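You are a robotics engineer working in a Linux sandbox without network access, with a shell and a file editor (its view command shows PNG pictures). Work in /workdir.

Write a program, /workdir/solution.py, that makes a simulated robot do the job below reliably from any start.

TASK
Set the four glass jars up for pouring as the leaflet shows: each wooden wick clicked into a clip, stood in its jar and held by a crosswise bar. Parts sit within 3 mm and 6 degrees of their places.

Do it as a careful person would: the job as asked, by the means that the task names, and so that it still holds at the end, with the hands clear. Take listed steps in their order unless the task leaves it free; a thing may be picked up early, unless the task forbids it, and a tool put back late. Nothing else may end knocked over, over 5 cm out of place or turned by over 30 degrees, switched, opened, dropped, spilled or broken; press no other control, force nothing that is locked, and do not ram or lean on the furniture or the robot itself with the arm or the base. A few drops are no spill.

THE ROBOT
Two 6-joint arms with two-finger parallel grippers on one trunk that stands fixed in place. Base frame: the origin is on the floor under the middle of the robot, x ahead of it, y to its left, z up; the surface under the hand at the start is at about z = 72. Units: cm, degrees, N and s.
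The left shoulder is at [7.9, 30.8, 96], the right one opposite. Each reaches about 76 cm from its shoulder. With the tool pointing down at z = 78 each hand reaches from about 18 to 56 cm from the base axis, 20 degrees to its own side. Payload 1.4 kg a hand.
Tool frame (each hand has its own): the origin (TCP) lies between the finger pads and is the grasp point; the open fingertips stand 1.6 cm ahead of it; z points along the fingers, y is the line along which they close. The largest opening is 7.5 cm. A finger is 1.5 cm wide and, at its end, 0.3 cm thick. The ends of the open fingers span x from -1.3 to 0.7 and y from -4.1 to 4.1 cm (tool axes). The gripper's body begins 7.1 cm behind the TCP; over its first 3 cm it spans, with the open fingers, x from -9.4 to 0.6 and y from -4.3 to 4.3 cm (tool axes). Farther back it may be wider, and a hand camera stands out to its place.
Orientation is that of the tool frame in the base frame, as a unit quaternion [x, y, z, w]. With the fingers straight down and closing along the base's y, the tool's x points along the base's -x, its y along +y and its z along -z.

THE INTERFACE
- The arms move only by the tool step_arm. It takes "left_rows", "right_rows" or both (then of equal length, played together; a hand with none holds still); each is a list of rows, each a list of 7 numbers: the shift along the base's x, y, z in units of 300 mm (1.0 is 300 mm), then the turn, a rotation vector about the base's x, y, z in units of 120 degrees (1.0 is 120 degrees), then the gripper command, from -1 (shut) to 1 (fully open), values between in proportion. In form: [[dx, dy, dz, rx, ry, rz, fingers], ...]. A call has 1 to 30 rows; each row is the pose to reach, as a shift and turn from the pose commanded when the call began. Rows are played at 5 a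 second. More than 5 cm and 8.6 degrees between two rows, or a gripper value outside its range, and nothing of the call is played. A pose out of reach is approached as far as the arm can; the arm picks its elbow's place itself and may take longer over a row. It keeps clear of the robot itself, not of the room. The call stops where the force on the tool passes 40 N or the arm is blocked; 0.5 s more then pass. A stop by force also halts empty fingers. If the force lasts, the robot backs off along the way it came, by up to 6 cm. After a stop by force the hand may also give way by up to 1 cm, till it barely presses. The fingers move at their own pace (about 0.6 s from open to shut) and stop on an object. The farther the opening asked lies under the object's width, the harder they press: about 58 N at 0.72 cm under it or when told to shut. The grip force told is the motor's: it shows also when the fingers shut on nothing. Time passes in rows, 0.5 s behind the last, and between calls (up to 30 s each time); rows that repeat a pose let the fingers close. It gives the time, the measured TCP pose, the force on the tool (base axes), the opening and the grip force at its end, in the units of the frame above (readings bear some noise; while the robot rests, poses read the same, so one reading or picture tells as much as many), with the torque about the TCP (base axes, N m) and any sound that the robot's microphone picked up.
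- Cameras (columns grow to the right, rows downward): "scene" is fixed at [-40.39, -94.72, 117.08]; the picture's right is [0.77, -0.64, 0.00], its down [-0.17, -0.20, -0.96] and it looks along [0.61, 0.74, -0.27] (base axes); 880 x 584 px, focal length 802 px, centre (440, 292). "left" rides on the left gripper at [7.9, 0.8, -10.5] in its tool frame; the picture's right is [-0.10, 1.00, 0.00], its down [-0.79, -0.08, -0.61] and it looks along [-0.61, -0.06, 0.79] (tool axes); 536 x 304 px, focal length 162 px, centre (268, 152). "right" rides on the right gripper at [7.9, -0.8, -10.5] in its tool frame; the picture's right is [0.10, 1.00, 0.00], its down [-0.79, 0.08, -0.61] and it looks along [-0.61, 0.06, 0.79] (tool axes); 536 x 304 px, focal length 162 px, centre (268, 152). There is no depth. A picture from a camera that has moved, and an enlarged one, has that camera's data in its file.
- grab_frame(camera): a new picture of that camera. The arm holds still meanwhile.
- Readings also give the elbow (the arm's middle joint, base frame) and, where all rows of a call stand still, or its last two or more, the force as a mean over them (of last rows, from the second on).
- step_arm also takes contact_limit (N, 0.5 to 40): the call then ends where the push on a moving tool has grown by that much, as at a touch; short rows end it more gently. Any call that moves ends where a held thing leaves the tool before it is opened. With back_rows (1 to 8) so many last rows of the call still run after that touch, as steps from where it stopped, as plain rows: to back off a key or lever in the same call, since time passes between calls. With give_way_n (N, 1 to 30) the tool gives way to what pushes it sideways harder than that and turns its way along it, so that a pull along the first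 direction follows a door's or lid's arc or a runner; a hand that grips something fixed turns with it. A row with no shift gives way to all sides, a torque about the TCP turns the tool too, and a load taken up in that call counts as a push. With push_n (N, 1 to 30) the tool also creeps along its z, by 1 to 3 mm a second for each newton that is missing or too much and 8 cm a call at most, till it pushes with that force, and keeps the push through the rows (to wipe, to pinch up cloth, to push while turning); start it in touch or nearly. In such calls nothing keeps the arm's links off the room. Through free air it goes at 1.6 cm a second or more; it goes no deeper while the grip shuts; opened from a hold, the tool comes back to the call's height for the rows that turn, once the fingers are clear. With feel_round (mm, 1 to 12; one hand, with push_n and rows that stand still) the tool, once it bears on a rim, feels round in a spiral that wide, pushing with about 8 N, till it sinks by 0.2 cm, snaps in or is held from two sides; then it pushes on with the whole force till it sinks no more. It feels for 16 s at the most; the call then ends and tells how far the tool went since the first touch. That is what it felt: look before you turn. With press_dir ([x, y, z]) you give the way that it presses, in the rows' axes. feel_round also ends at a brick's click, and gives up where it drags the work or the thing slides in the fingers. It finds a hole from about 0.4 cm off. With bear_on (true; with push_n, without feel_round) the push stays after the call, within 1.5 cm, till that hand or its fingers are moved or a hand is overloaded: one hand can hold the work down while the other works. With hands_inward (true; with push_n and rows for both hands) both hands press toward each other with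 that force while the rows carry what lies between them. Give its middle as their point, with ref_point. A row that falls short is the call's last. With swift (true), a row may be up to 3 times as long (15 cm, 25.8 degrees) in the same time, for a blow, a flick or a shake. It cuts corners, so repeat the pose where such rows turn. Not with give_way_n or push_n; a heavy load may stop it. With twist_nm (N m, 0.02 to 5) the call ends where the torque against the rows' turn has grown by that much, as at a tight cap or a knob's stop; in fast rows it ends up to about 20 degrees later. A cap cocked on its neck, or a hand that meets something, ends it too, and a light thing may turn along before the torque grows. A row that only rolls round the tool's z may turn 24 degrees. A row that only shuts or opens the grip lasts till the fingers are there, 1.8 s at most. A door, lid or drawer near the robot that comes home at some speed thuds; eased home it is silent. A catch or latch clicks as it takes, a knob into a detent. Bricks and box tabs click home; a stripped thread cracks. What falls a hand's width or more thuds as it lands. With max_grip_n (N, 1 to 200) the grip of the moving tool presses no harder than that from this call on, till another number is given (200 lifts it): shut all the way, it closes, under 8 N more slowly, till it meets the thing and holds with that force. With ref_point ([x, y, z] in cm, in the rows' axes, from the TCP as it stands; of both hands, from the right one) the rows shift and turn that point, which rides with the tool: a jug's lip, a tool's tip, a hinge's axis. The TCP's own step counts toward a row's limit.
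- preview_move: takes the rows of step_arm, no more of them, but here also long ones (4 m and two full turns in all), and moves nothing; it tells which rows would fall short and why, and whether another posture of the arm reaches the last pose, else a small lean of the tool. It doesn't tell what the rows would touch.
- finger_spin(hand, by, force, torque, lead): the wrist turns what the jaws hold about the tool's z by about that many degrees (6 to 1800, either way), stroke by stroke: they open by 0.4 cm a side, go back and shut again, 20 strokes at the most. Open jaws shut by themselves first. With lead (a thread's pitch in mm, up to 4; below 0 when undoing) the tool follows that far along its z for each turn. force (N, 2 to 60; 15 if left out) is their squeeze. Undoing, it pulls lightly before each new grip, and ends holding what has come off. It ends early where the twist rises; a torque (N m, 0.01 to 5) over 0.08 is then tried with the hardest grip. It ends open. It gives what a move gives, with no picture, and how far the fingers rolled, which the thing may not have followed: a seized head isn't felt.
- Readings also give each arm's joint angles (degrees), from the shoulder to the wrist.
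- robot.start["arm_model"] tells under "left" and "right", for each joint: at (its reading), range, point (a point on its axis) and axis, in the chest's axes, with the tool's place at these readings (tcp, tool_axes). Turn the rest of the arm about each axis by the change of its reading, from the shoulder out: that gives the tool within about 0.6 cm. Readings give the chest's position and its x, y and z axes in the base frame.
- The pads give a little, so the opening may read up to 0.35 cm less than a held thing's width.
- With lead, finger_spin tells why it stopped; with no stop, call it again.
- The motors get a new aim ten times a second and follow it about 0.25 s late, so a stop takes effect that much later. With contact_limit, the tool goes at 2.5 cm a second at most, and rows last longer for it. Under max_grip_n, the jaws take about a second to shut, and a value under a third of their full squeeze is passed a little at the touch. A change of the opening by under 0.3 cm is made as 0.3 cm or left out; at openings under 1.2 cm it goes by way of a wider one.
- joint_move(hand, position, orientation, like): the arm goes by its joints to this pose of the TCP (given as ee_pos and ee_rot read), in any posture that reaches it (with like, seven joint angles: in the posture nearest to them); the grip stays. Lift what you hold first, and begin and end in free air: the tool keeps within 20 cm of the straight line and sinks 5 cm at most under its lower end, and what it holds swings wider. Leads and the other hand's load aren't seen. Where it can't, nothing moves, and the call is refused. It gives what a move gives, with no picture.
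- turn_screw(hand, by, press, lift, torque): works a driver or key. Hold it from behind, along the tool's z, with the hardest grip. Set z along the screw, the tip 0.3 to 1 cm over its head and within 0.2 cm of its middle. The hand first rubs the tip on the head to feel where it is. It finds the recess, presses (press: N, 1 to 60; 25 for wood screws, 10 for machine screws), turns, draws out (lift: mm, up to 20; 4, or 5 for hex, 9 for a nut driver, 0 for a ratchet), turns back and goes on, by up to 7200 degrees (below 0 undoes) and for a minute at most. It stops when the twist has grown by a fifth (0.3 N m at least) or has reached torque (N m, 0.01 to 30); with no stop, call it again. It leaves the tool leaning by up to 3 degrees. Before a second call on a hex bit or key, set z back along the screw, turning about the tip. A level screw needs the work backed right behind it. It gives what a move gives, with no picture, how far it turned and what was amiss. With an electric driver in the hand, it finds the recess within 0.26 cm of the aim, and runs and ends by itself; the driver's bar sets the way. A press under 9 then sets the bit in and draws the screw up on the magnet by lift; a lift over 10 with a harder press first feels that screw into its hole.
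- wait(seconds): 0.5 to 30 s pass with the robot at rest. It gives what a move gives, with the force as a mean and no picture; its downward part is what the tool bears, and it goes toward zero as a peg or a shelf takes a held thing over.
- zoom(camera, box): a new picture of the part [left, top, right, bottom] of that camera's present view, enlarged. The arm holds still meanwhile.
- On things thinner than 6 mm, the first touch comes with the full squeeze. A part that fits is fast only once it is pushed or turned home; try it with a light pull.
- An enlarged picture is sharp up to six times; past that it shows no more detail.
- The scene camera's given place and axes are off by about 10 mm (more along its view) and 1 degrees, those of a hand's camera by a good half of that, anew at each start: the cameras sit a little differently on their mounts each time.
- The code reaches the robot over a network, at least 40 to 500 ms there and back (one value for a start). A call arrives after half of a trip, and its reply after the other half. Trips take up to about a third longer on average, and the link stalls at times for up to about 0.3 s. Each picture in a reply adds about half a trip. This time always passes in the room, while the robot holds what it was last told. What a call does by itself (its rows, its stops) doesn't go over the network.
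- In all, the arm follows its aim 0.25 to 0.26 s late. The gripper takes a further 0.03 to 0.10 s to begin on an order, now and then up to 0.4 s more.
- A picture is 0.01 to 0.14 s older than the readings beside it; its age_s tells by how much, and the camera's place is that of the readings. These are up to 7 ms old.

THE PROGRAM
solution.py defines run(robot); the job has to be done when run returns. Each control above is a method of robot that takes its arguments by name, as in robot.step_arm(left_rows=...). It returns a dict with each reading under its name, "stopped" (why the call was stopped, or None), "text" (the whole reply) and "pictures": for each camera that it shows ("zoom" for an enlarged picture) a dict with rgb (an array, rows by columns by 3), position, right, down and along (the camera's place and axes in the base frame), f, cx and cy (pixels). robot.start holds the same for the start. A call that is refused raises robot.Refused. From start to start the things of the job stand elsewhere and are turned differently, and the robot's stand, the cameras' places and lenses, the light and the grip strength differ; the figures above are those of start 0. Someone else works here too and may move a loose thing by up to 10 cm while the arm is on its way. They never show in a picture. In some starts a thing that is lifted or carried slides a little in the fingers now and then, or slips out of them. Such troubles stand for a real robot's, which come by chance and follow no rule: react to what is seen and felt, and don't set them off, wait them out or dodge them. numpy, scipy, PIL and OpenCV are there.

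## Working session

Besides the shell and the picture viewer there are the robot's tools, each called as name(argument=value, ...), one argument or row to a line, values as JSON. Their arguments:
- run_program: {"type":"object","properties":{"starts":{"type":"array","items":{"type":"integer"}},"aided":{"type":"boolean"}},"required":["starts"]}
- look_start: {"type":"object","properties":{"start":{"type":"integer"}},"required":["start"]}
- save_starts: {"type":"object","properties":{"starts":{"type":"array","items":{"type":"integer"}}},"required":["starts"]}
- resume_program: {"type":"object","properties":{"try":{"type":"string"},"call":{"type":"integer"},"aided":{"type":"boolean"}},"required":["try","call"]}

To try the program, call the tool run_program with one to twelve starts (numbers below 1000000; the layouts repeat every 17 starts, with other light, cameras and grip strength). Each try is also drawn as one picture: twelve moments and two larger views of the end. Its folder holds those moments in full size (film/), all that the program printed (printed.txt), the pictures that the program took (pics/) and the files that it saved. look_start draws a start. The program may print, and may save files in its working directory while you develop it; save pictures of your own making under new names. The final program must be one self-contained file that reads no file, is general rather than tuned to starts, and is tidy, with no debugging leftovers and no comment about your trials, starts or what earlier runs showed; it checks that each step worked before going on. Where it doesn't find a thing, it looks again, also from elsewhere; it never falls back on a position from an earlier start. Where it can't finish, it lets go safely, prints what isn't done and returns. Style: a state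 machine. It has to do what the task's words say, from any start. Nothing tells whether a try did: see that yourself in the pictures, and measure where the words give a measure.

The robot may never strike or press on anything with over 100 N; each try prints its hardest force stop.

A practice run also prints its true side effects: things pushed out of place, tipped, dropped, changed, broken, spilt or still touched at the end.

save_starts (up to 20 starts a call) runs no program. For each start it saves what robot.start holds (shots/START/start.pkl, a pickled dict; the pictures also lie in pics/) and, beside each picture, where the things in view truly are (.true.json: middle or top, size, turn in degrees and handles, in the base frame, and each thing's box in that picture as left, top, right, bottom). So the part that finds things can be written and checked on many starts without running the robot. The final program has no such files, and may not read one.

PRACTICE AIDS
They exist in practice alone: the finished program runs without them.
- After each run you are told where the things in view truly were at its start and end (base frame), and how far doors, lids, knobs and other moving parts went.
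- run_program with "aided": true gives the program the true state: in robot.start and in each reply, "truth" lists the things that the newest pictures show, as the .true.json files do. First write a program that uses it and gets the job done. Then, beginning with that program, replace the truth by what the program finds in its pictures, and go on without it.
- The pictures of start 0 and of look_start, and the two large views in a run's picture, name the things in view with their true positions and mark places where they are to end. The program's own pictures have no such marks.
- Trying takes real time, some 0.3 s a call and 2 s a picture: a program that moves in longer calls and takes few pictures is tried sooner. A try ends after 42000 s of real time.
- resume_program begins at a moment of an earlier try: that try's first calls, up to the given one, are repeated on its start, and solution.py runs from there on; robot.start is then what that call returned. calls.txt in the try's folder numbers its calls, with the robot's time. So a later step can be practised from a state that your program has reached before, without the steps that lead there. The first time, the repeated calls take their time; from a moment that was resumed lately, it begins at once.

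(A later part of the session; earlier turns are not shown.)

```bash
cd /workdir && cat src/view.py src/shape.py
```

```text
class View:
    """A picture with its camera, whose axes are right, down and along."""

    def __init__(self, picture, eye=None):
        self.rgb = np.asarray(picture["rgb"])
        axes = np.array([picture["right"], picture["down"], picture["along"]], float).T
        self.told = pose(Rotation.from_matrix(axes).as_matrix(), picture["position"])
        self.eye = self.told if eye is None else eye
        self.f, self.centre = picture["f"], np.array([picture["cx"], picture["cy"]], float) - 0.5
        self.size = np.array(self.rgb.shape[1::-1])
        self.tone = np.log(self.rgb.astype(np.float32) + 24)
        self.hidden = np.zeros(self.rgb.shape[:2], np.uint8)
        self.blurs = {}

    def project(self, points):
        local = (np.asarray(points, float) - self.eye[:3, 3]) @ self.eye[:3, :3]
        return local[..., :2] / np.maximum(local[..., 2:], 1e-3) * self.f + self.centre

    def rays(self, pixels):
        flat = (np.asarray(pixels, float) - self.centre) / self.f
        return np.concatenate([flat, np.ones(flat.shape[:-1] + (1,))], -1) @ self.eye[:3, :3].T

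    def on_level(self, pixels, height):
        rays = self.rays(pixels)
        return self.eye[:3, 3] + rays * (height - self.eye[2, 3]) / np.minimum(rays[..., 2:], -1e-3)

    def scale(self, point):
        """Pixels per centimetre at a point."""
        return self.f / np.maximum((np.asarray(point) - self.eye[:3, 3]) @ self.eye[:3, 2], 1.0)

    def shows(self, pixels, margin=3):
        inside = np.all((pixels >= margin) & (pixels <= self.size - 1 - margin), -1)
        at = np.clip(pixels, 0, self.size - 1).round().astype(int)
        return inside & (self.hidden[at[..., 1], at[..., 0]] == 0)

    def hide(self, corners, margin=0.1):
        """Leave out what a convex body covers."""
        corners = corners[(corners - self.eye[:3, 3]) @ self.eye[:3, 2] > 0.5]
        if len(corners) > 2:
            hull = cv2.convexHull(np.clip(self.project(corners), -9999, 9999).round().astype(np.int32))
            cv2.fillConvexPoly(self.hidden, hull, 1)
            cv2.polylines(self.hidden, [hull], True, 1, 1 + 2 * round(margin * float(self.scale(corners.mean(0)))))

    def soft(self, blur):
        if blur not in self.blurs:
            self.blurs[blur] = cv2.GaussianBlur(self.tone, (0, 0), blur)
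        return self.blurs[blur]


def sample(image, pixels):
    """The image's values at an array of pixels."""
    flat = np.asarray(pixels, np.float32).reshape(-1, 2)
    count = len(flat)
    flat = np.concatenate([flat, np.zeros((-count % 512, 2), np.float32)]).reshape(-1, 512, 2)
    values = cv2.remap(image, flat, None, cv2.INTER_LINEAR, borderMode=cv2.BORDER_REPLICATE)
    return values.reshape((-1,) + image.shape[2:])[:count].reshape(np.shape(pixels)[:-1] + image.shape[2:])


class Shape:
    """Points along the edges of a thing, and the convex blocks that hide them."""

    def __init__(self, step, cell=0.1, middle=(0, 0, 0)):
        self.step, self.cell, self.middle = step, cell, np.array(middle, float)
        self.blocks, self.corners = [], np.zeros((0, 3))
        self.points, self.tangents = np.zeros((0, 3)), np.zeros((0, 3))

    def add(self, points, tangents):
        self.points = np.vstack([self.points, points])
        self.tangents = np.vstack([self.tangents, np.broadcast_to(tangents, np.shape(points))])

    def edge(self, a, b, step=None):
        self.add(*segment(a, b, step or self.step))

    def loop(self, corners, step=None):
        for a, b in zip(corners, np.roll(corners, -1, 0)):
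            self.edge(a, b, step)

    def block(self, corners):
        self.blocks.append(np.unique(ConvexHull(corners).equations.round(6), axis=0))
        self.corners = np.vstack([self.corners, corners])

    def clear(self, points, eye):
        """Which points no block hides from the eye."""
        seen = np.ones(len(points), bool)
        way = eye - points
        way /= np.linalg.norm(way, axis=1, keepdims=True)
        for planes in self.blocks:
            depth = points @ planes[:, :3].T + planes[:, 3] + 0.004
            slope = way @ planes[:, :3].T
            slope = np.where(np.abs(slope) < 1e-9, 1e-9, slope)
            cross = -depth / slope
            enter = np.where(slope < 0, cross, 0).max(1)
            seen &= np.maximum(enter, 0) >= np.where(slope > 0, cross, 1e9).min(1)
        return seen

    def outline(self, eye):
        seen = self.clear(self.points, eye)
        return self.points[seen], self.tangents[seen]


def segment(a, b, step):
    a, b = np.asarray(a, float), np.asarray(b, float)
    count = max(1, round(np.linalg.norm(b - a) / step))
    return a + np.outer((np.arange(count) + 0.5) / count, b - a), np.tile(unit(b - a), (count, 1))


def circle(x, y, z, radius, count):
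    angles = (np.arange(count) + 0.5) * 2 * np.pi / count
    c, s = np.cos(angles), np.sin(angles)
    return np.c_[x + radius * c, y + radius * s, np.full(count, z)], np.c_[-s, c, 0 * c]


def rectangle(x0, x1, y0, y1, z):
    return np.array([(x0, y0, z), (x1, y0, z), (x1, y1, z), (x0, y1, z)], float)


def cuboid(x0, x1, y0, y1, z0, z1):
    return np.vstack([rectangle(x0, x1, y0, y1, z0), rectangle(x0, x1, y0, y1, z1)])


def traces(view, shape, place):
    """The edge points that a view shows of a thing: own points, pixels and normals."""
    points, tangents = shape.outline(apply(inverse(place), view.eye[:3, 3]))
    world = apply(place, points)
    pixels = view.project(world)
    along = view.project(apply(place, points + 0.01 * tangents)) - pixels
    length = np.linalg.norm(along, axis=1)
    keep = view.shows(pixels) & (length > 0.002 * view.scale(world))
    along = along[keep] / length[keep, None]
    return points[keep], pixels[keep], np.c_[-along[:, 1], along[:, 0]]


def edges_near(view, pixels, normals, reach, blur):
    """For each pixel the steps in colour along its normal: offsets and strengths."""
    offsets = np.arange(-math.ceil(reach) - 2, math.ceil(reach) + 2.5, 0.5)
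    along = np.c_[normals[:, 1], -normals[:, 0]]
    spots = pixels[:, None] + offsets[None, :, None] * normals[:, None]
    profile = sum(sample(view.soft(blur), spots + k * along[:, None]) for k in (-2, -1, 0, 1, 2)) / 5
    slope = np.linalg.norm(profile[:, 2:] - profile[:, :-2], axis=2) * view.shows(spots[:, 1:-1], 1)
    left, middle, right = slope[:, :-2], slope[:, 1:-1], slope[:, 2:]
    peak = (middle > left) & (middle >= right) & (left > 0) & (right > 0)
    fine = 0.25 * (left - right) / np.minimum(left - 2 * middle + right, -1e-9)
    strength = np.where(peak, middle * blur, 0)
    order = np.argsort(-strength, 1)[:, :4]
    return np.take_along_axis(offsets[2:-2] + fine * peak, order, 1), np.take_along_axis(strength, order, 1)


@dataclass
class Fit:
    """A thing's pose as fitted to pictures, and the share of its edges that were seen there."""
    place: np.ndarray
    score: float = 0.0
    count = 0  #D


def stiffness(spread, place, pivot):
    """The weights that hold a pose to within spread (3 in cm, 3 in degrees), which is told in the pivot's frame."""
    change = np.eye(6)
    change[:3, 3:] = np.cross(np.eye(3), pivot[:3, 3] - place[:3, 3]).T
    change = np.kron(np.eye(2), pivot[:3, :3].T) @ change
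    change /= (np.asarray(spread, float) * np.r_[1, 1, 1, np.radians([1, 1, 1])])[:, None]
    return change.T @ change


def track(views, shape, guess, spread, reaches=(8, 4, 2), start=None, pivot=None):
    """Fit a shape's edges to the views. spread: how far guess may be off."""
    prior = stiffness(spread, guess, guess if pivot is None else pivot)
    place = guess if start is None else start
    for reach in reaches:
        found = []
        for view in views:
            points, pixels, normals = traces(view, shape, place)
            if len(points):
                offsets, strengths = edges_near(view, pixels, normals, reach, 0.8 if reach < 6 else 1.2)
                found.append((view, points, pixels, normals, offsets, strengths / (strengths + 0.03)))
        if sum(len(f[1]) for f in found) < 8:
            return Fit(place)
        for width in np.geomspace(reach * 0.6, max(reach * 0.25, 0.6), 5):
            matrix, vector, votes = prior.copy(), prior @ gap(place, guess), []
            for view, points, pixels, normals, offsets, strengths in found:
                world = apply(place, points)
                misses = offsets - np.sum((view.project(world) - pixels) * normals, 1)[:, None]
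                weights = strengths ** 2 * np.exp(-0.5 * (misses / width) ** 2)
                nearest = weights.argmax(1)[:, None]
                miss, weight = (np.take_along_axis(a, nearest, 1)[:, 0] for a in (misses, weights))
                local = (world - view.eye[:3, 3]) @ view.eye[:3, :3]
                pull = np.c_[normals, -np.sum(normals * local[:, :2], 1) / local[:, 2]] * view.f / local[:, 2:]
                pull = pull @ view.eye[:3, :3].T
                rows = np.c_[pull, np.cross(world - place[:3, 3], pull)]
                trust = weight / (1.5 + width) ** 2
                matrix += rows.T @ (rows * trust[:, None])
                vector += rows.T @ (trust * miss)
                votes.append(np.max(strengths * np.exp(-0.5 * (misses / 0.9) ** 2), 1))
            place = moved(place, np.linalg.solve(matrix, vector))
    votes, normals = np.concatenate(votes), np.vstack([f[3] for f in found])
    seen, every = normals.T @ (normals * votes[:, None]), normals.T @ normals
    least = linalg.eigh(seen + 2 * votes.mean() * np.eye(2), every + 2 * np.eye(2))[0][0]
    fit = Fit(place, (votes.mean() + least) / 2 * min(1.0, len(votes) / (0.2 * len(shape.points))))
    fit.count, fit.scatter = len(votes), np.linalg.inv(matrix)  #D
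    return fit


def balance(directions):
    """Weights that add up to one and give the edges of either way an equal say."""
    spread = directions.T @ directions + 0.02 * len(directions) * np.eye(2) + 1e-9
    weights = np.sum(directions @ np.linalg.inv(spread) * directions, 1)
    return weights / max(weights.sum(), 1e-9)


def edge_field(view, xs, ys, height, cell):
    """The directions (as doubled angles) of the picture's edges on a level grid."""
    grid = np.stack(np.broadcast_arrays(xs[None, :], ys[:, None], height), -1)
    pixels = view.project(grid)
    blur = float(np.clip(round(0.5 * cell * float(view.scale(grid.mean((0, 1)))), 1), 0.6, 4))
    flat = sample(view.soft(blur), pixels)
    gx, gy = (cv2.Sobel(flat, cv2.CV_32F, *order) / 8 for order in ((1, 0), (0, 1)))
    power = np.sum(gx * gx + gy * gy, 2)
    ways = np.dstack([np.sum(gx * gx - gy * gy, 2), np.sum(2 * gx * gy, 2)]) / (power + 0.04 ** 2)[..., None]
    return cv2.GaussianBlur((ways * view.shows(pixels, 2)[..., None]).astype(np.float32), (0, 0), 0.7)


def sweep(view, shape, guess, half, yaws, cell, count):
    """Places within half of guess, turned by yaws, where the picture's edges match the shape's.

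    The shape is cut into level slices, and each is matched on its own plane.
    """
    eye, middle = view.eye[:3, 3], apply(guess, shape.middle)
    places = [pose(turn(Z, yaw) @ guess[:3, :3], guess[:3, 3]) for yaw in yaws]
    outlines = [shape.outline(apply(inverse(place), eye)) for place in places]
    points = np.vstack([apply(place, outline[0]) for place, outline in zip(places, outlines)])
    tangents = np.vstack([outline[1] @ place[:3, :3].T for place, outline in zip(places, outlines)])
    owners = np.repeat(np.arange(len(places)), [len(outline[0]) for outline in outlines])
    weights = np.concatenate([balance(tangents[owners == k, :2]) for k in range(len(places))])
    weights = 0.8 * weights + 0.2 / np.bincount(owners)[owners]
    span = np.ceil(np.broadcast_to(half, 2) / cell).astype(int)
    thickness = 2.5 * max(eye[2] - middle[2], 5) / span.max()
    slices = ((points[:, 2].max() - points[:, 2]) / thickness).astype(int)
    scores = np.zeros((len(places), 2 * span[1] + 1, 2 * span[0] + 1), np.float32)
    for part in (slices == index for index in np.unique(slices)):
        height = points[part, 2].mean()
        a, b = (eye[:2] + e[:, :2] * (height - eye[2]) / np.minimum(e[:, 2:], -2)
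                for e in (points[part] - eye, points[part] + 0.01 * tangents[part] - eye))
        angles = 2 * np.arctan2(*(b - a).T[::-1])
        cells = np.round((a - middle[:2]) / cell).astype(int)
        low, high = cells.min(0), cells.max(0)
        kernels = np.zeros((len(places), *(high - low + 1)[::-1], 2), np.float32)
        np.add.at(kernels, (owners[part], *(cells - low).T[::-1]), -np.c_[np.cos(angles), np.sin(angles)] * weights[part, None])
        xs, ys = (middle[i] + cell * np.arange(low[i] - span[i], high[i] + span[i] + 1) for i in (0, 1))
        edges = edge_field(view, xs, ys, height, cell)
        scores += np.array([cv2.matchTemplate(edges, kernel, cv2.TM_CCORR) for kernel in kernels])
    peaks = np.argwhere(scores == ndimage.maximum_filter(scores, (3, 5, 5)))
    peaks = peaks[np.argsort(-scores[tuple(peaks.T)])[:count]]
    return [Fit(shift((i - span[0]) * cell, (j - span[1]) * cell, 0) @ places[k], scores[k, j, i]) for k, j, i in peaks]


def candidates(view, shape, guess, spread, half, yaws=(0,), count=4, cell=None):
    """Fits of a shape within half of guess."""
    scale = float(view.scale(apply(guess, shape.middle)))
    cell = cell or max(shape.cell, 1.2 / scale)
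    reach = float(np.clip(2.5 * cell * scale, 5, 12))
    return [track([view], shape, rough.place, spread, (reach, 0.5 * reach + 1, 3, 2))
            for rough in sweep(view, shape, guess, half, yaws, cell, count)]


def best(fits):
    return max(fits, key=lambda fit: fit.score)


def polish(view, shape, fit, guess, spread):
    """A middling fit may have caught the wrong edges: try again from nearer, from farther and from beside it."""
    if not 0.3 < fit.score < 0.7:
        return fit
    middle = apply(fit.place, shape.middle)
    axes = turn(Z, math.degrees(gap(guess, fit.place)[5])) @ guess[:3, :3]
    place, ray = pose(axes, middle - axes @ shape.middle), middle - view.eye[:3, 3]
    steps = [ray * share for share in (-0.06, -0.03, 0.03, 0.06)]
    steps += [axes @ way * length for way, length in ((X, -0.5), (X, 0.5), (X, -0.2), (X, 0.2), (Y, -0.25), (Y, 0.25))]
    other = best([track([view], shape, pose(None, step) @ place, spread, (7, 4, 2)) for step in steps])
    return other if other.score > fit.score + 0.03 else fit


def locate(view, shape, guess, spread, half=0.0, yaws=(0,), count=4):
    """The best fit of a shape at guess or within half of it."""
    fits = [track([view], shape, guess, spread, (10, 6, 3, 2))]
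    fits += candidates(view, shape, guess, spread, half, yaws, count) if half else []
    return polish(view, shape, best(fits), guess, spread)
```

```bash
cd /workdir && cat src/models.py src/hand.py
```

```text
TABLE = 72.0
MAT = 0.8


class Jar(Shape):
    """A glass from some height up. Only its outline and the near halves of its mouth and floor show well."""
    RADIUS, HEIGHT, FLOOR, BED = 2.8, 6.8, 0.45, 0.52

    def __init__(self, low=0.0):
        super().__init__(0.3, 0.14, (0, 0, self.HEIGHT))
        for z, radius in ((self.HEIGHT, self.RADIUS), (self.HEIGHT, 2.5), (self.FLOOR, 2.5), (0.25, self.RADIUS)):
            self.add(*circle(0, 0, z, radius, 48))
        self.halves, self.low = np.repeat([-1, 1, 1, 1], 48), low
        self.corners = np.vstack([circle(0, 0, z, 2.9, 12)[0] for z in (0, self.HEIGHT)])

    def outline(self, eye):
        seen = np.sum((eye - self.points)[:, :2] * self.points[:, :2], 1) * self.halves > -4
        seen &= self.points[:, 2] > self.low
        parts = [(self.points[seen], self.tangents[seen])]
        toward = math.atan2(eye[1], eye[0])
        aside = math.acos(min(1.0, self.RADIUS / max(np.hypot(*eye[:2]), 1e-6)))
        for angle in (toward - aside, toward + aside) if aside > 0.3 else ():
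            x, y = self.RADIUS * math.cos(angle), self.RADIUS * math.sin(angle)
            parts.append(segment((x, y, self.low + 0.3), (x, y, 6.6), 0.35))
        return np.vstack([p[0] for p in parts]), np.vstack([p[1] for p in parts])


class Jig(Shape):
    """The board, x along its row of pockets, with jars in the filled ones."""
    POCKETS = 8.2 * np.array([-1.5, -0.5, 0.5, 1.5])
    TOP, FLOOR = 2.8, 1.03
    JAR = Jar(TOP - FLOOR)

    def __init__(self, filled=()):
        super().__init__(0.8, 0.25, (0, 0, self.TOP))
        self.filled = filled
        self.loop(rectangle(-17.2, 17.2, -5, 5, self.TOP))
        self.loop(rectangle(-17.2, 17.2, -5, 5, 0.3))
        self.block(cuboid(-17.2, 17.2, -5, 5, 0.3, 2.7))
        for k, x in enumerate(self.POCKETS):
            self.add(*circle(x, 0, 2.7, 2.84, 40))
            if k in filled:
                self.block(np.vstack([circle(x, 0, z, 2.8, 12)[0] for z in (self.TOP, self.FLOOR + Jar.HEIGHT)]))

    def outline(self, eye):
        parts = [super().outline(eye)]
        for k, x in enumerate(self.POCKETS):
            if k in self.filled:
                points, tangents = self.JAR.outline(eye - (x, 0, self.FLOOR))
                points, seen = points + (x, 0, self.FLOOR), np.arange(len(points)) % 2 == 0
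            else:
                points, tangents = circle(x, 0, self.FLOOR + 0.07, 2.78, 30)
                mouth = points + (eye - points) * (self.TOP - self.FLOOR) / (eye[2] - self.FLOOR)
                seen = np.hypot(mouth[:, 0] - x, mouth[:, 1]) < 2.74
            parts.append((points[seen], tangents[seen]))
        return np.vstack([p[0] for p in parts]), np.vstack([p[1] for p in parts])


class Kit(Shape):
    """The mat with the wick rack on its far edge; the origin lies under the rack's middle."""
    SLOTS = np.array([8.1, 2.7, -2.7, -8.1])
    NEAR, FAR, SIDE, TOP = -19.55, 1.5, 11.14, 3.25
    MIDDLE = (-11.5, 0.0, 0.0)

    def __init__(self):
        super().__init__(0.7, 0.25, (0, 0, MAT))
        for z in (MAT, self.TOP):
            self.loop(rectangle(-1.62, 1.62, -10.82, 10.82, z))
        self.block(cuboid(-1.62, 1.62, -10.82, 10.82, MAT, self.TOP))
        for y in (-10.82, -5.4, 0, 5.4, 10.82):
            self.edge((-1.62, y, MAT), (-1.62, y, self.TOP), 0.5)
            if abs(y) < 6:
                self.edge((-1.62, y, self.TOP), (1.62, y, self.TOP), 0.5)
        for z in (0.1, 0.7):
            self.loop(rectangle(self.NEAR, self.FAR, -self.SIDE, self.SIDE, z))
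        self.block(cuboid(self.NEAR, self.FAR, -self.SIDE, self.SIDE, 0.1, 0.7))


class Wick(Shape):
    """The wooden strip from some height up; it stands upright with its width along x."""
    LENGTH, HALF, THIN = 9.5, 0.65, 0.06

    def __init__(self, low=0.0):
        super().__init__(0.2, 0.05, (0, 0, (low + self.LENGTH) / 2))
        corners = rectangle(-self.HALF, self.HALF, -self.THIN, self.THIN, low)
        for x, y, z in corners:
            self.edge((x, y, z), (x, y, self.LENGTH), 0.25)
        self.loop(rectangle(-self.HALF, self.HALF, -self.THIN, self.THIN, self.LENGTH), 0.12)
        if not low:
            self.loop(corners, 0.12)
        self.block(cuboid(-self.HALF, self.HALF, -self.THIN, self.THIN, low, self.LENGTH))


class Clip(Shape):
    """A plate with two fins that flare at the top; the slit runs along x."""
    BASE, REST = 0.1, 0.2

    def __init__(self):
        super().__init__(0.15, 0.06, (0, 0, 0.3))
        self.loop(rectangle(-1.1, 1.1, -0.9, 0.9, self.BASE), 0.1)
        self.block(cuboid(-1.1, 1.1, -0.9, 0.9, 0, self.BASE))
        section = [(0.064, 0), (0.064, 0.626), (0.29, 1.225), (0.427, 1.217), (0.192, 0.796), (0.192, 0)]
        for side in (-1, 1):
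            ends = [np.array([(x, side * y, self.BASE + z) for y, z in section]) for x in (-0.758, 0.758)]
            self.block(np.vstack([end[[0, 1, 4, 5]] for end in ends]))
            self.block(np.vstack([end[1:5] for end in ends]))
            for a, b in zip(*ends):
                self.edge(a, b)
            for end in ends:
                self.loop(end)


class Stalk(Clip):
    """A wick that is clicked into its clip."""
    HEIGHT = Clip.BASE + Wick.LENGTH

    def __init__(self):
        super().__init__()
        wick = Wick(0.7)
        self.add(wick.points + self.BASE * Z, wick.tangents)
        self.block(cuboid(-Wick.HALF, Wick.HALF, -Wick.THIN, Wick.THIN, self.BASE, self.HEIGHT))


class Bar(Shape):
    """A slab with a slot, on two feet; its length runs along x."""
    SLAB, TOP = 0.7, 1.6

    def __init__(self):
        super().__init__(0.25, 0.1, (0, 0, self.TOP))
        self.loop(rectangle(-3.8, 3.8, -1.1, 1.1, self.TOP))
        self.loop(rectangle(-0.783, 0.783, -0.129, 0.129, self.TOP), 0.13)
        self.loop(rectangle(-1.12, 1.12, -0.5, 0.5, self.SLAB))
        self.block(cuboid(-3.8, 3.8, -1.1, 1.1, self.SLAB, self.TOP))
        foot = [(3.8, self.TOP), (3.8, 0), (2.99, 0), (2.72, 0.35), (2.72, self.SLAB)]
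        for y in (-1.1, 1.1):
            self.edge((-2.72, y, self.SLAB), (2.72, y, self.SLAB))
        for side in (-1, 1):
            faces = [np.array([(side * x, y, z) for x, z in foot]) for y in (-1.1, 1.1)]
            self.block(np.vstack(faces))
            for face in faces:
                for a, b in zip(face, face[1:]):
                    self.edge(a, b)
            for i in (1, 2):
                self.edge(faces[0][i], faces[1][i])


class Threaded(Stalk):
    """A clipped wick under the bar that holds it."""

    def __init__(self):
        super().__init__()
        rim = Jar.HEIGHT - Jar.BED
        self.block(cuboid(-3.8, 3.8, -1.1, 1.1, rim, rim + Bar.TOP - Bar.SLAB))


class Fingers(Shape):
    """The fingers' outlines as their own camera sees them, in the tool frame less an origin."""

    def __init__(self, width, origin):
        super().__init__(0.12)
        outer = [(0.65, 0.22, 1.46), (0.65, 0.29, 1.16), (0.65, 0.70, -1.19), (0.65, 2.44, -5.34)]
        inner = [(-0.57, 0, 1.46), (-1.33, 0, 0.66), (-1.73, 0, 0.16), (-2.42, 0, -0.84), (-4.0, 0, -3.34)]
        tip = [(0.65, 0.03, 1.59), (0.65, 0.15, 1.59)]
        for side in (-1, 1):
            for line, step in ((outer, None), (inner, None), (tip, 0.02)):
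                points = np.array([(x, side * (y + width / 2), z) for x, y, z in line]) - origin
                    self.edge(a, b, step)


def gripper_blocks(width):
    """The convex parts of a gripper, in its tool frame."""
    sections = [(1.62, -0.6, 0.25), (0.66, -1.4, 0.42), (-1.19, -2.7, 0.75), (-5.34, -5.4, 2.5), (-7.1, -6.6, 3.0)]
    blocks = [cuboid(-9.4, 0.65, -4.8, 4.8, -10.5, -7.0)]
    for side in (-1, 1):
        rings = [rectangle(x, 0.66, side * width / 2, side * (width / 2 + thick), z) for z, x, thick in sections]
        blocks += [np.vstack(pair) for pair in zip(rings, rings[1:])]
    return blocks


def hand_points(width):
    """Points all over a gripper, its camera and its wrist, in the tool frame."""
    points = []
    for z in (1.5, 0.6, -0.5, -1.6, -2.8, -4.2, -5.6):
        far, thick = np.interp(-z, [-1.62, 1.19, 5.34], [-0.6, -2.7, -5.4]), np.interp(-z, [-1.62, 1.19, 5.34], [0.25, 0.75, 2.5])
        points += [(x, side * (width / 2 + thick), z) for x in np.linspace(far, 0.65, 3) for side in (-1, 1)]
    points += [(x, y, z) for x in np.linspace(-9.4, 0.6, 5) for y in (-4.8, -2.4, 0, 2.4, 4.8) for z in (-7.1, -10.1)]
    points += [(x, y, -11.5) for x in (3, 5) for y in (-1.5, 1.5)]
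    points += [(x, y, z) for x in (6.4, 8.2, 10) for y in (-2.6, 0, 2.6) for z in (-9.3, -13.3)]
    return np.vstack([points] + [circle(0, 0, z, 4, 8)[0] for z in (-14, -19)])


@dataclass(eq=False)
class Grasp:
    """One way to hold a thing. A makeshift one only serves to set a fallen thing up again."""
    tool: np.ndarray            # the tool's pose in the thing's frame
    width: float
    opening: float
    cost: float = 0.0
    release: np.ndarray = None  # makeshift only: the thing's pose over the ground as it is let go


def pinch(yaw, lean, height, pad):
    """The tool's pose that has a point of a thing's axis between the fingers, pad ahead of the TCP."""
    axes = tool_axes(yaw, lean)
    return pose(axes, height * Z - pad * axes[:, 2])


def from_above(yaws, height, pad, width, opening, cost=0.0):
    return [Grasp(pinch(yaw, lean, height, pad), width, opening, cost + ((lean - 18) / 20) ** 2)
            for yaw in yaws for lean in (3, 12, 20, 28, 35)]


def bar_rolls():
    """Grasps that roll a bar most of the way from its side to its feet, or from its back to its side."""
    for side in (-1, 1):
        on_side = pose(turn(X, 90 * side), (0, side * 1.15, 1.1))
        on_back = pose(turn(X, 180), (0, 0, Bar.TOP))
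        for yaw in (0, 180):
            for lean in (0, 15, 28):
                yield Grasp(inverse(on_side) @ pinch(yaw, lean, 1.85, 0.9), 0.9, 2.6, lean / 30,
                            pose(turn(X, 30 * side), (0, 0, 0.55)))
                yield Grasp(inverse(on_back) @ pinch(yaw, lean, 1.1, 1.1), 2.2, 3.7, lean / 30,
                            pose(turn(X, 118 * side), (0, 0, 1.75)))


@dataclass(eq=False)
class Kind:
    """How one sort of thing is seen and handled. Lengths in cm, in the thing's own frame."""
    name: str
    shape: Shape
    bulk: tuple                 # half length, half width, rounding and height
    spread: tuple               # how far a pose that was seen before may be off
    step: float = 360           # how finely its turn is searched
    turns: tuple = (0, 180)     # turns about its z that leave it the same
    grasps: list = ()
    force: float = 200.0
    hover: float = 0.0          # how far over the grip the fingers are clear of it
    seat: float = 0.0           # height of its place over a pocket's floor
    entry: float = 0.0          # how far over that place it first meets something
    slants: list = ()           # poses over the ground when it leans on an edge
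    falls: list = ()            # poses over the ground when it has fallen over


JAR = Kind("jar", Jar(), (0, 0, 2.8, 6.8), (1, 1, 0.7, 2.5, 2.5, 0.01), turns=range(0, 360, 20),
           grasps=from_above(range(0, 360, 20), 5.3, 0, 5.6, 7.3), force=30, hover=4.8, entry=1.7)
WICK = Kind("wick", Wick(), (0.65, 0, 0.5, 9.5), (0.3, 0.3, 0.2, 2, 2, 3), 10,
            grasps=from_above((0, 180), 8.9, 0, 0.1, 2.4), hover=3.8)
CLIP = Kind("clip", Clip(), (1.1, 0.9, 0, 1.3), (1, 1, 0.4, 5, 5, 5), 15,
            grasps=from_above((0, 180), 1.3, 0.9, 0.8, 2.6) + from_above((90, 270), 1.3, 0.9, 1.5, 3.2),
            force=20, hover=3.0, slants=[pose(turn(axis, 25)) for axis in (X, Y)])
STALK = Kind("clipped wick", Stalk(), (0.65, 0.3, 0.5, 9.6), (1, 1, 0.3, 2, 2, 4), 15,
             grasps=from_above((0, 180), 9.0, 0, 0.1, 2.4), hover=3.8, seat=Jar.BED, entry=Jar.HEIGHT - 0.5,
             slants=[pose(turn(unit(axis), 20), 0.3 * Z) for axis in (X, Y, X + Y, X - Y)])
BAR = Kind("bar", Bar(), (3.8, 1.1, 0, 1.6), (1, 1, 0.5, 5, 5, 4), 6,
           grasps=[*from_above((0, 180), 1.25, 0.9, 2.2, 3.7), *from_above((0, 180), 1.7, 0.9, 2.2, 3.4, 1.0), *bar_rolls()],
           force=30, hover=4.6, seat=Jar.HEIGHT - Bar.SLAB, entry=3.45,
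           slants=[pose(turn(X, 22))], falls=[pose(turn(X, 90), (0, 0.8, 1.1)), pose(turn(X, 180), (0, 0, Bar.TOP))])
JIG = Kind("jig", Jig(), (17.2, 5, 0, Jig.TOP), (2, 2, 1.5, 3, 3, 3))
KIT = Kind("mat", Kit(), (1.62, 10.82, 0, Kit.TOP), (2, 2, 1.5, 3, 3, 3))


class Hand(Arm):
    """An arm with its camera, and the thing that it holds (load) by a grasp, at a pose in the tool frame (held)."""
    WRIST = (-4.3, 0.0, -24.0)

    def __init__(self, robot, side):
        super().__init__(robot, side)
        self.wide = View(robot.start["pictures"][side])
        self.mount = inverse(self.place) @ self.wide.eye
        self.shoulder = np.r_[self.chain.points[0, :2], self.chain.points[1, 2]]
        self.load, self.grasp, self.held = None, None, None

    def look(self, points=None, margin=1.0, hide=()):
        """A picture, enlarged so that it just holds the points, without the gripper and the bodies to hide."""
        eye = self.place @ self.mount
        if points is None:
            picture = self.robot.grab_frame(camera=self.side)["pictures"][self.side]
        else:
            self.wide.eye, size = eye, self.wide.size
            pixels = self.wide.project(points).reshape(-1, 2)
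            pad = margin * float(self.wide.scale(np.reshape(points, (-1, 3)).mean(0)))
            low, high = np.clip(pixels.min(0) - pad, 0, size), np.clip(pixels.max(0) + pad, 0, size)
            half = size / 2 * np.clip(np.max((high - low) / size), 1 / 6, 1)
            middle = np.clip((low + high) / 2, half, size - half)
            box = np.r_[middle - half, middle + half].tolist()
            picture = self.robot.zoom(camera=self.side, box=box)["pictures"]["zoom"]
        view = View(picture, eye)
        if hide is not None:
            for corners in [apply(self.place, block) for block in gripper_blocks(self.width)] + list(hide):
                view.hide(corners)
        return view

    def calibrate(self):
        """Find how the camera sits on the hand from the outlines of the open fingers."""
        pivot = pose(None, self.mount[:3, 3])
        shape, spread = Fingers(self.width, pivot[:3, 3]), (0.7,) * 6
        views = [self.look(apply(self.place @ pivot, shape.points), 1.0, None)]
        views += [self.look(apply(self.place, (-0.5, side * self.width / 2, 0.0)), 3.2, None) for side in (-1, 1)]
        for view in views:
            view.eye = self.mount
        fits = [track(views[:1], shape, pivot, spread, (12,), shift(x, y, 0) @ pivot)
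                for x in np.arange(-1, 1.1, 0.5) for y in np.arange(-1.5, 1.6, 0.5)]
        fits = sorted(fits, key=lambda fit: -fit.score)[:4]
        fit = best([track(views[:1], shape, pivot, spread, (8, 4, 2), fit.place) for fit in fits])
        fit = track(views, shape, pivot, spread, (4, 2, 2), fit.place)
        note('calibrate', self.side, fit.score, deg(gap(pivot, fit.place)))  #D
        if fit.score > 0.5:
            self.mount = pivot @ inverse(fit.place) @ self.mount
        return fit.score > 0.5

    def level(self, seen, height):
        """A thing seen at this pose stands upright at this height: mend the hand's pose. Gives the thing's."""
        before = self.place
        after = pose(rot(np.cross(seen[:3, 2], Z)) @ before[:3, :3], before[:3, 3])
        thing = after @ inverse(before) @ seen
        self.mend(raised(after, height - thing[2, 3]))
        return upright(*thing[:2, 3], height, heading(thing))

    def squared(self):
        """The held pose without what flat pads rule out: it can only slide and turn in their plane."""
        square = inverse(self.grasp.tool)
        return moved(square, gap(square, self.held) * (1, 0, 1, 0, 1, 0))

    def ground(self, height):
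        """The load rests at this height, so it lies that much nearer or farther along the line of sight."""
        foot, eye = self.carried[:3, 3], (self.place @ self.mount)[:3, 3]
        self.held = inverse(self.place) @ pose(None, (eye - foot) * (height - foot[2]) / (eye[2] - foot[2])) @ self.carried

    @property
    def carried(self):
        """The pose of the load."""
        return self.place @ self.held

    @property
    def hold(self):
        """The grasp as it has come out."""
        return replace(self.grasp, tool=inverse(self.held))

    def bringing(self, place):
        """The pose of the tool that puts the load at this pose."""
        return place @ inverse(self.held)

    def bearing(self, place):
        return math.degrees(math.atan2(*(place[:2, 3] - self.shoulder[:2])[::-1]))

    def aside(self, place):
        """How far a pose of the tool is turned from the way that the arm points."""
        return abs(wrap(heading(place) + 180 - self.bearing(place)))

    def stretch(self, place):
        """How far the wrist lies from the shoulder at a pose of the tool."""
        return float(np.linalg.norm(apply(place, self.WRIST) - self.shoulder))

    def strain(self, place):
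        """How awkward a pose of the tool is for the arm; infinite if it is out of reach."""
        if self.stretch(place) > 54:
            return math.inf
        q, left = self.chain.solve(place, Chain.REST)
        room = np.degrees(np.minimum(q - self.chain.limits[:, 0], self.chain.limits[:, 1] - q))
        if left > 0.05 or room.min() < 5 or room[2] < 28:
            return math.inf
        return float(np.sum((np.maximum(np.array([25, 25, 64, 25, 25, 25]) - room, 0) / 18) ** 2))
```

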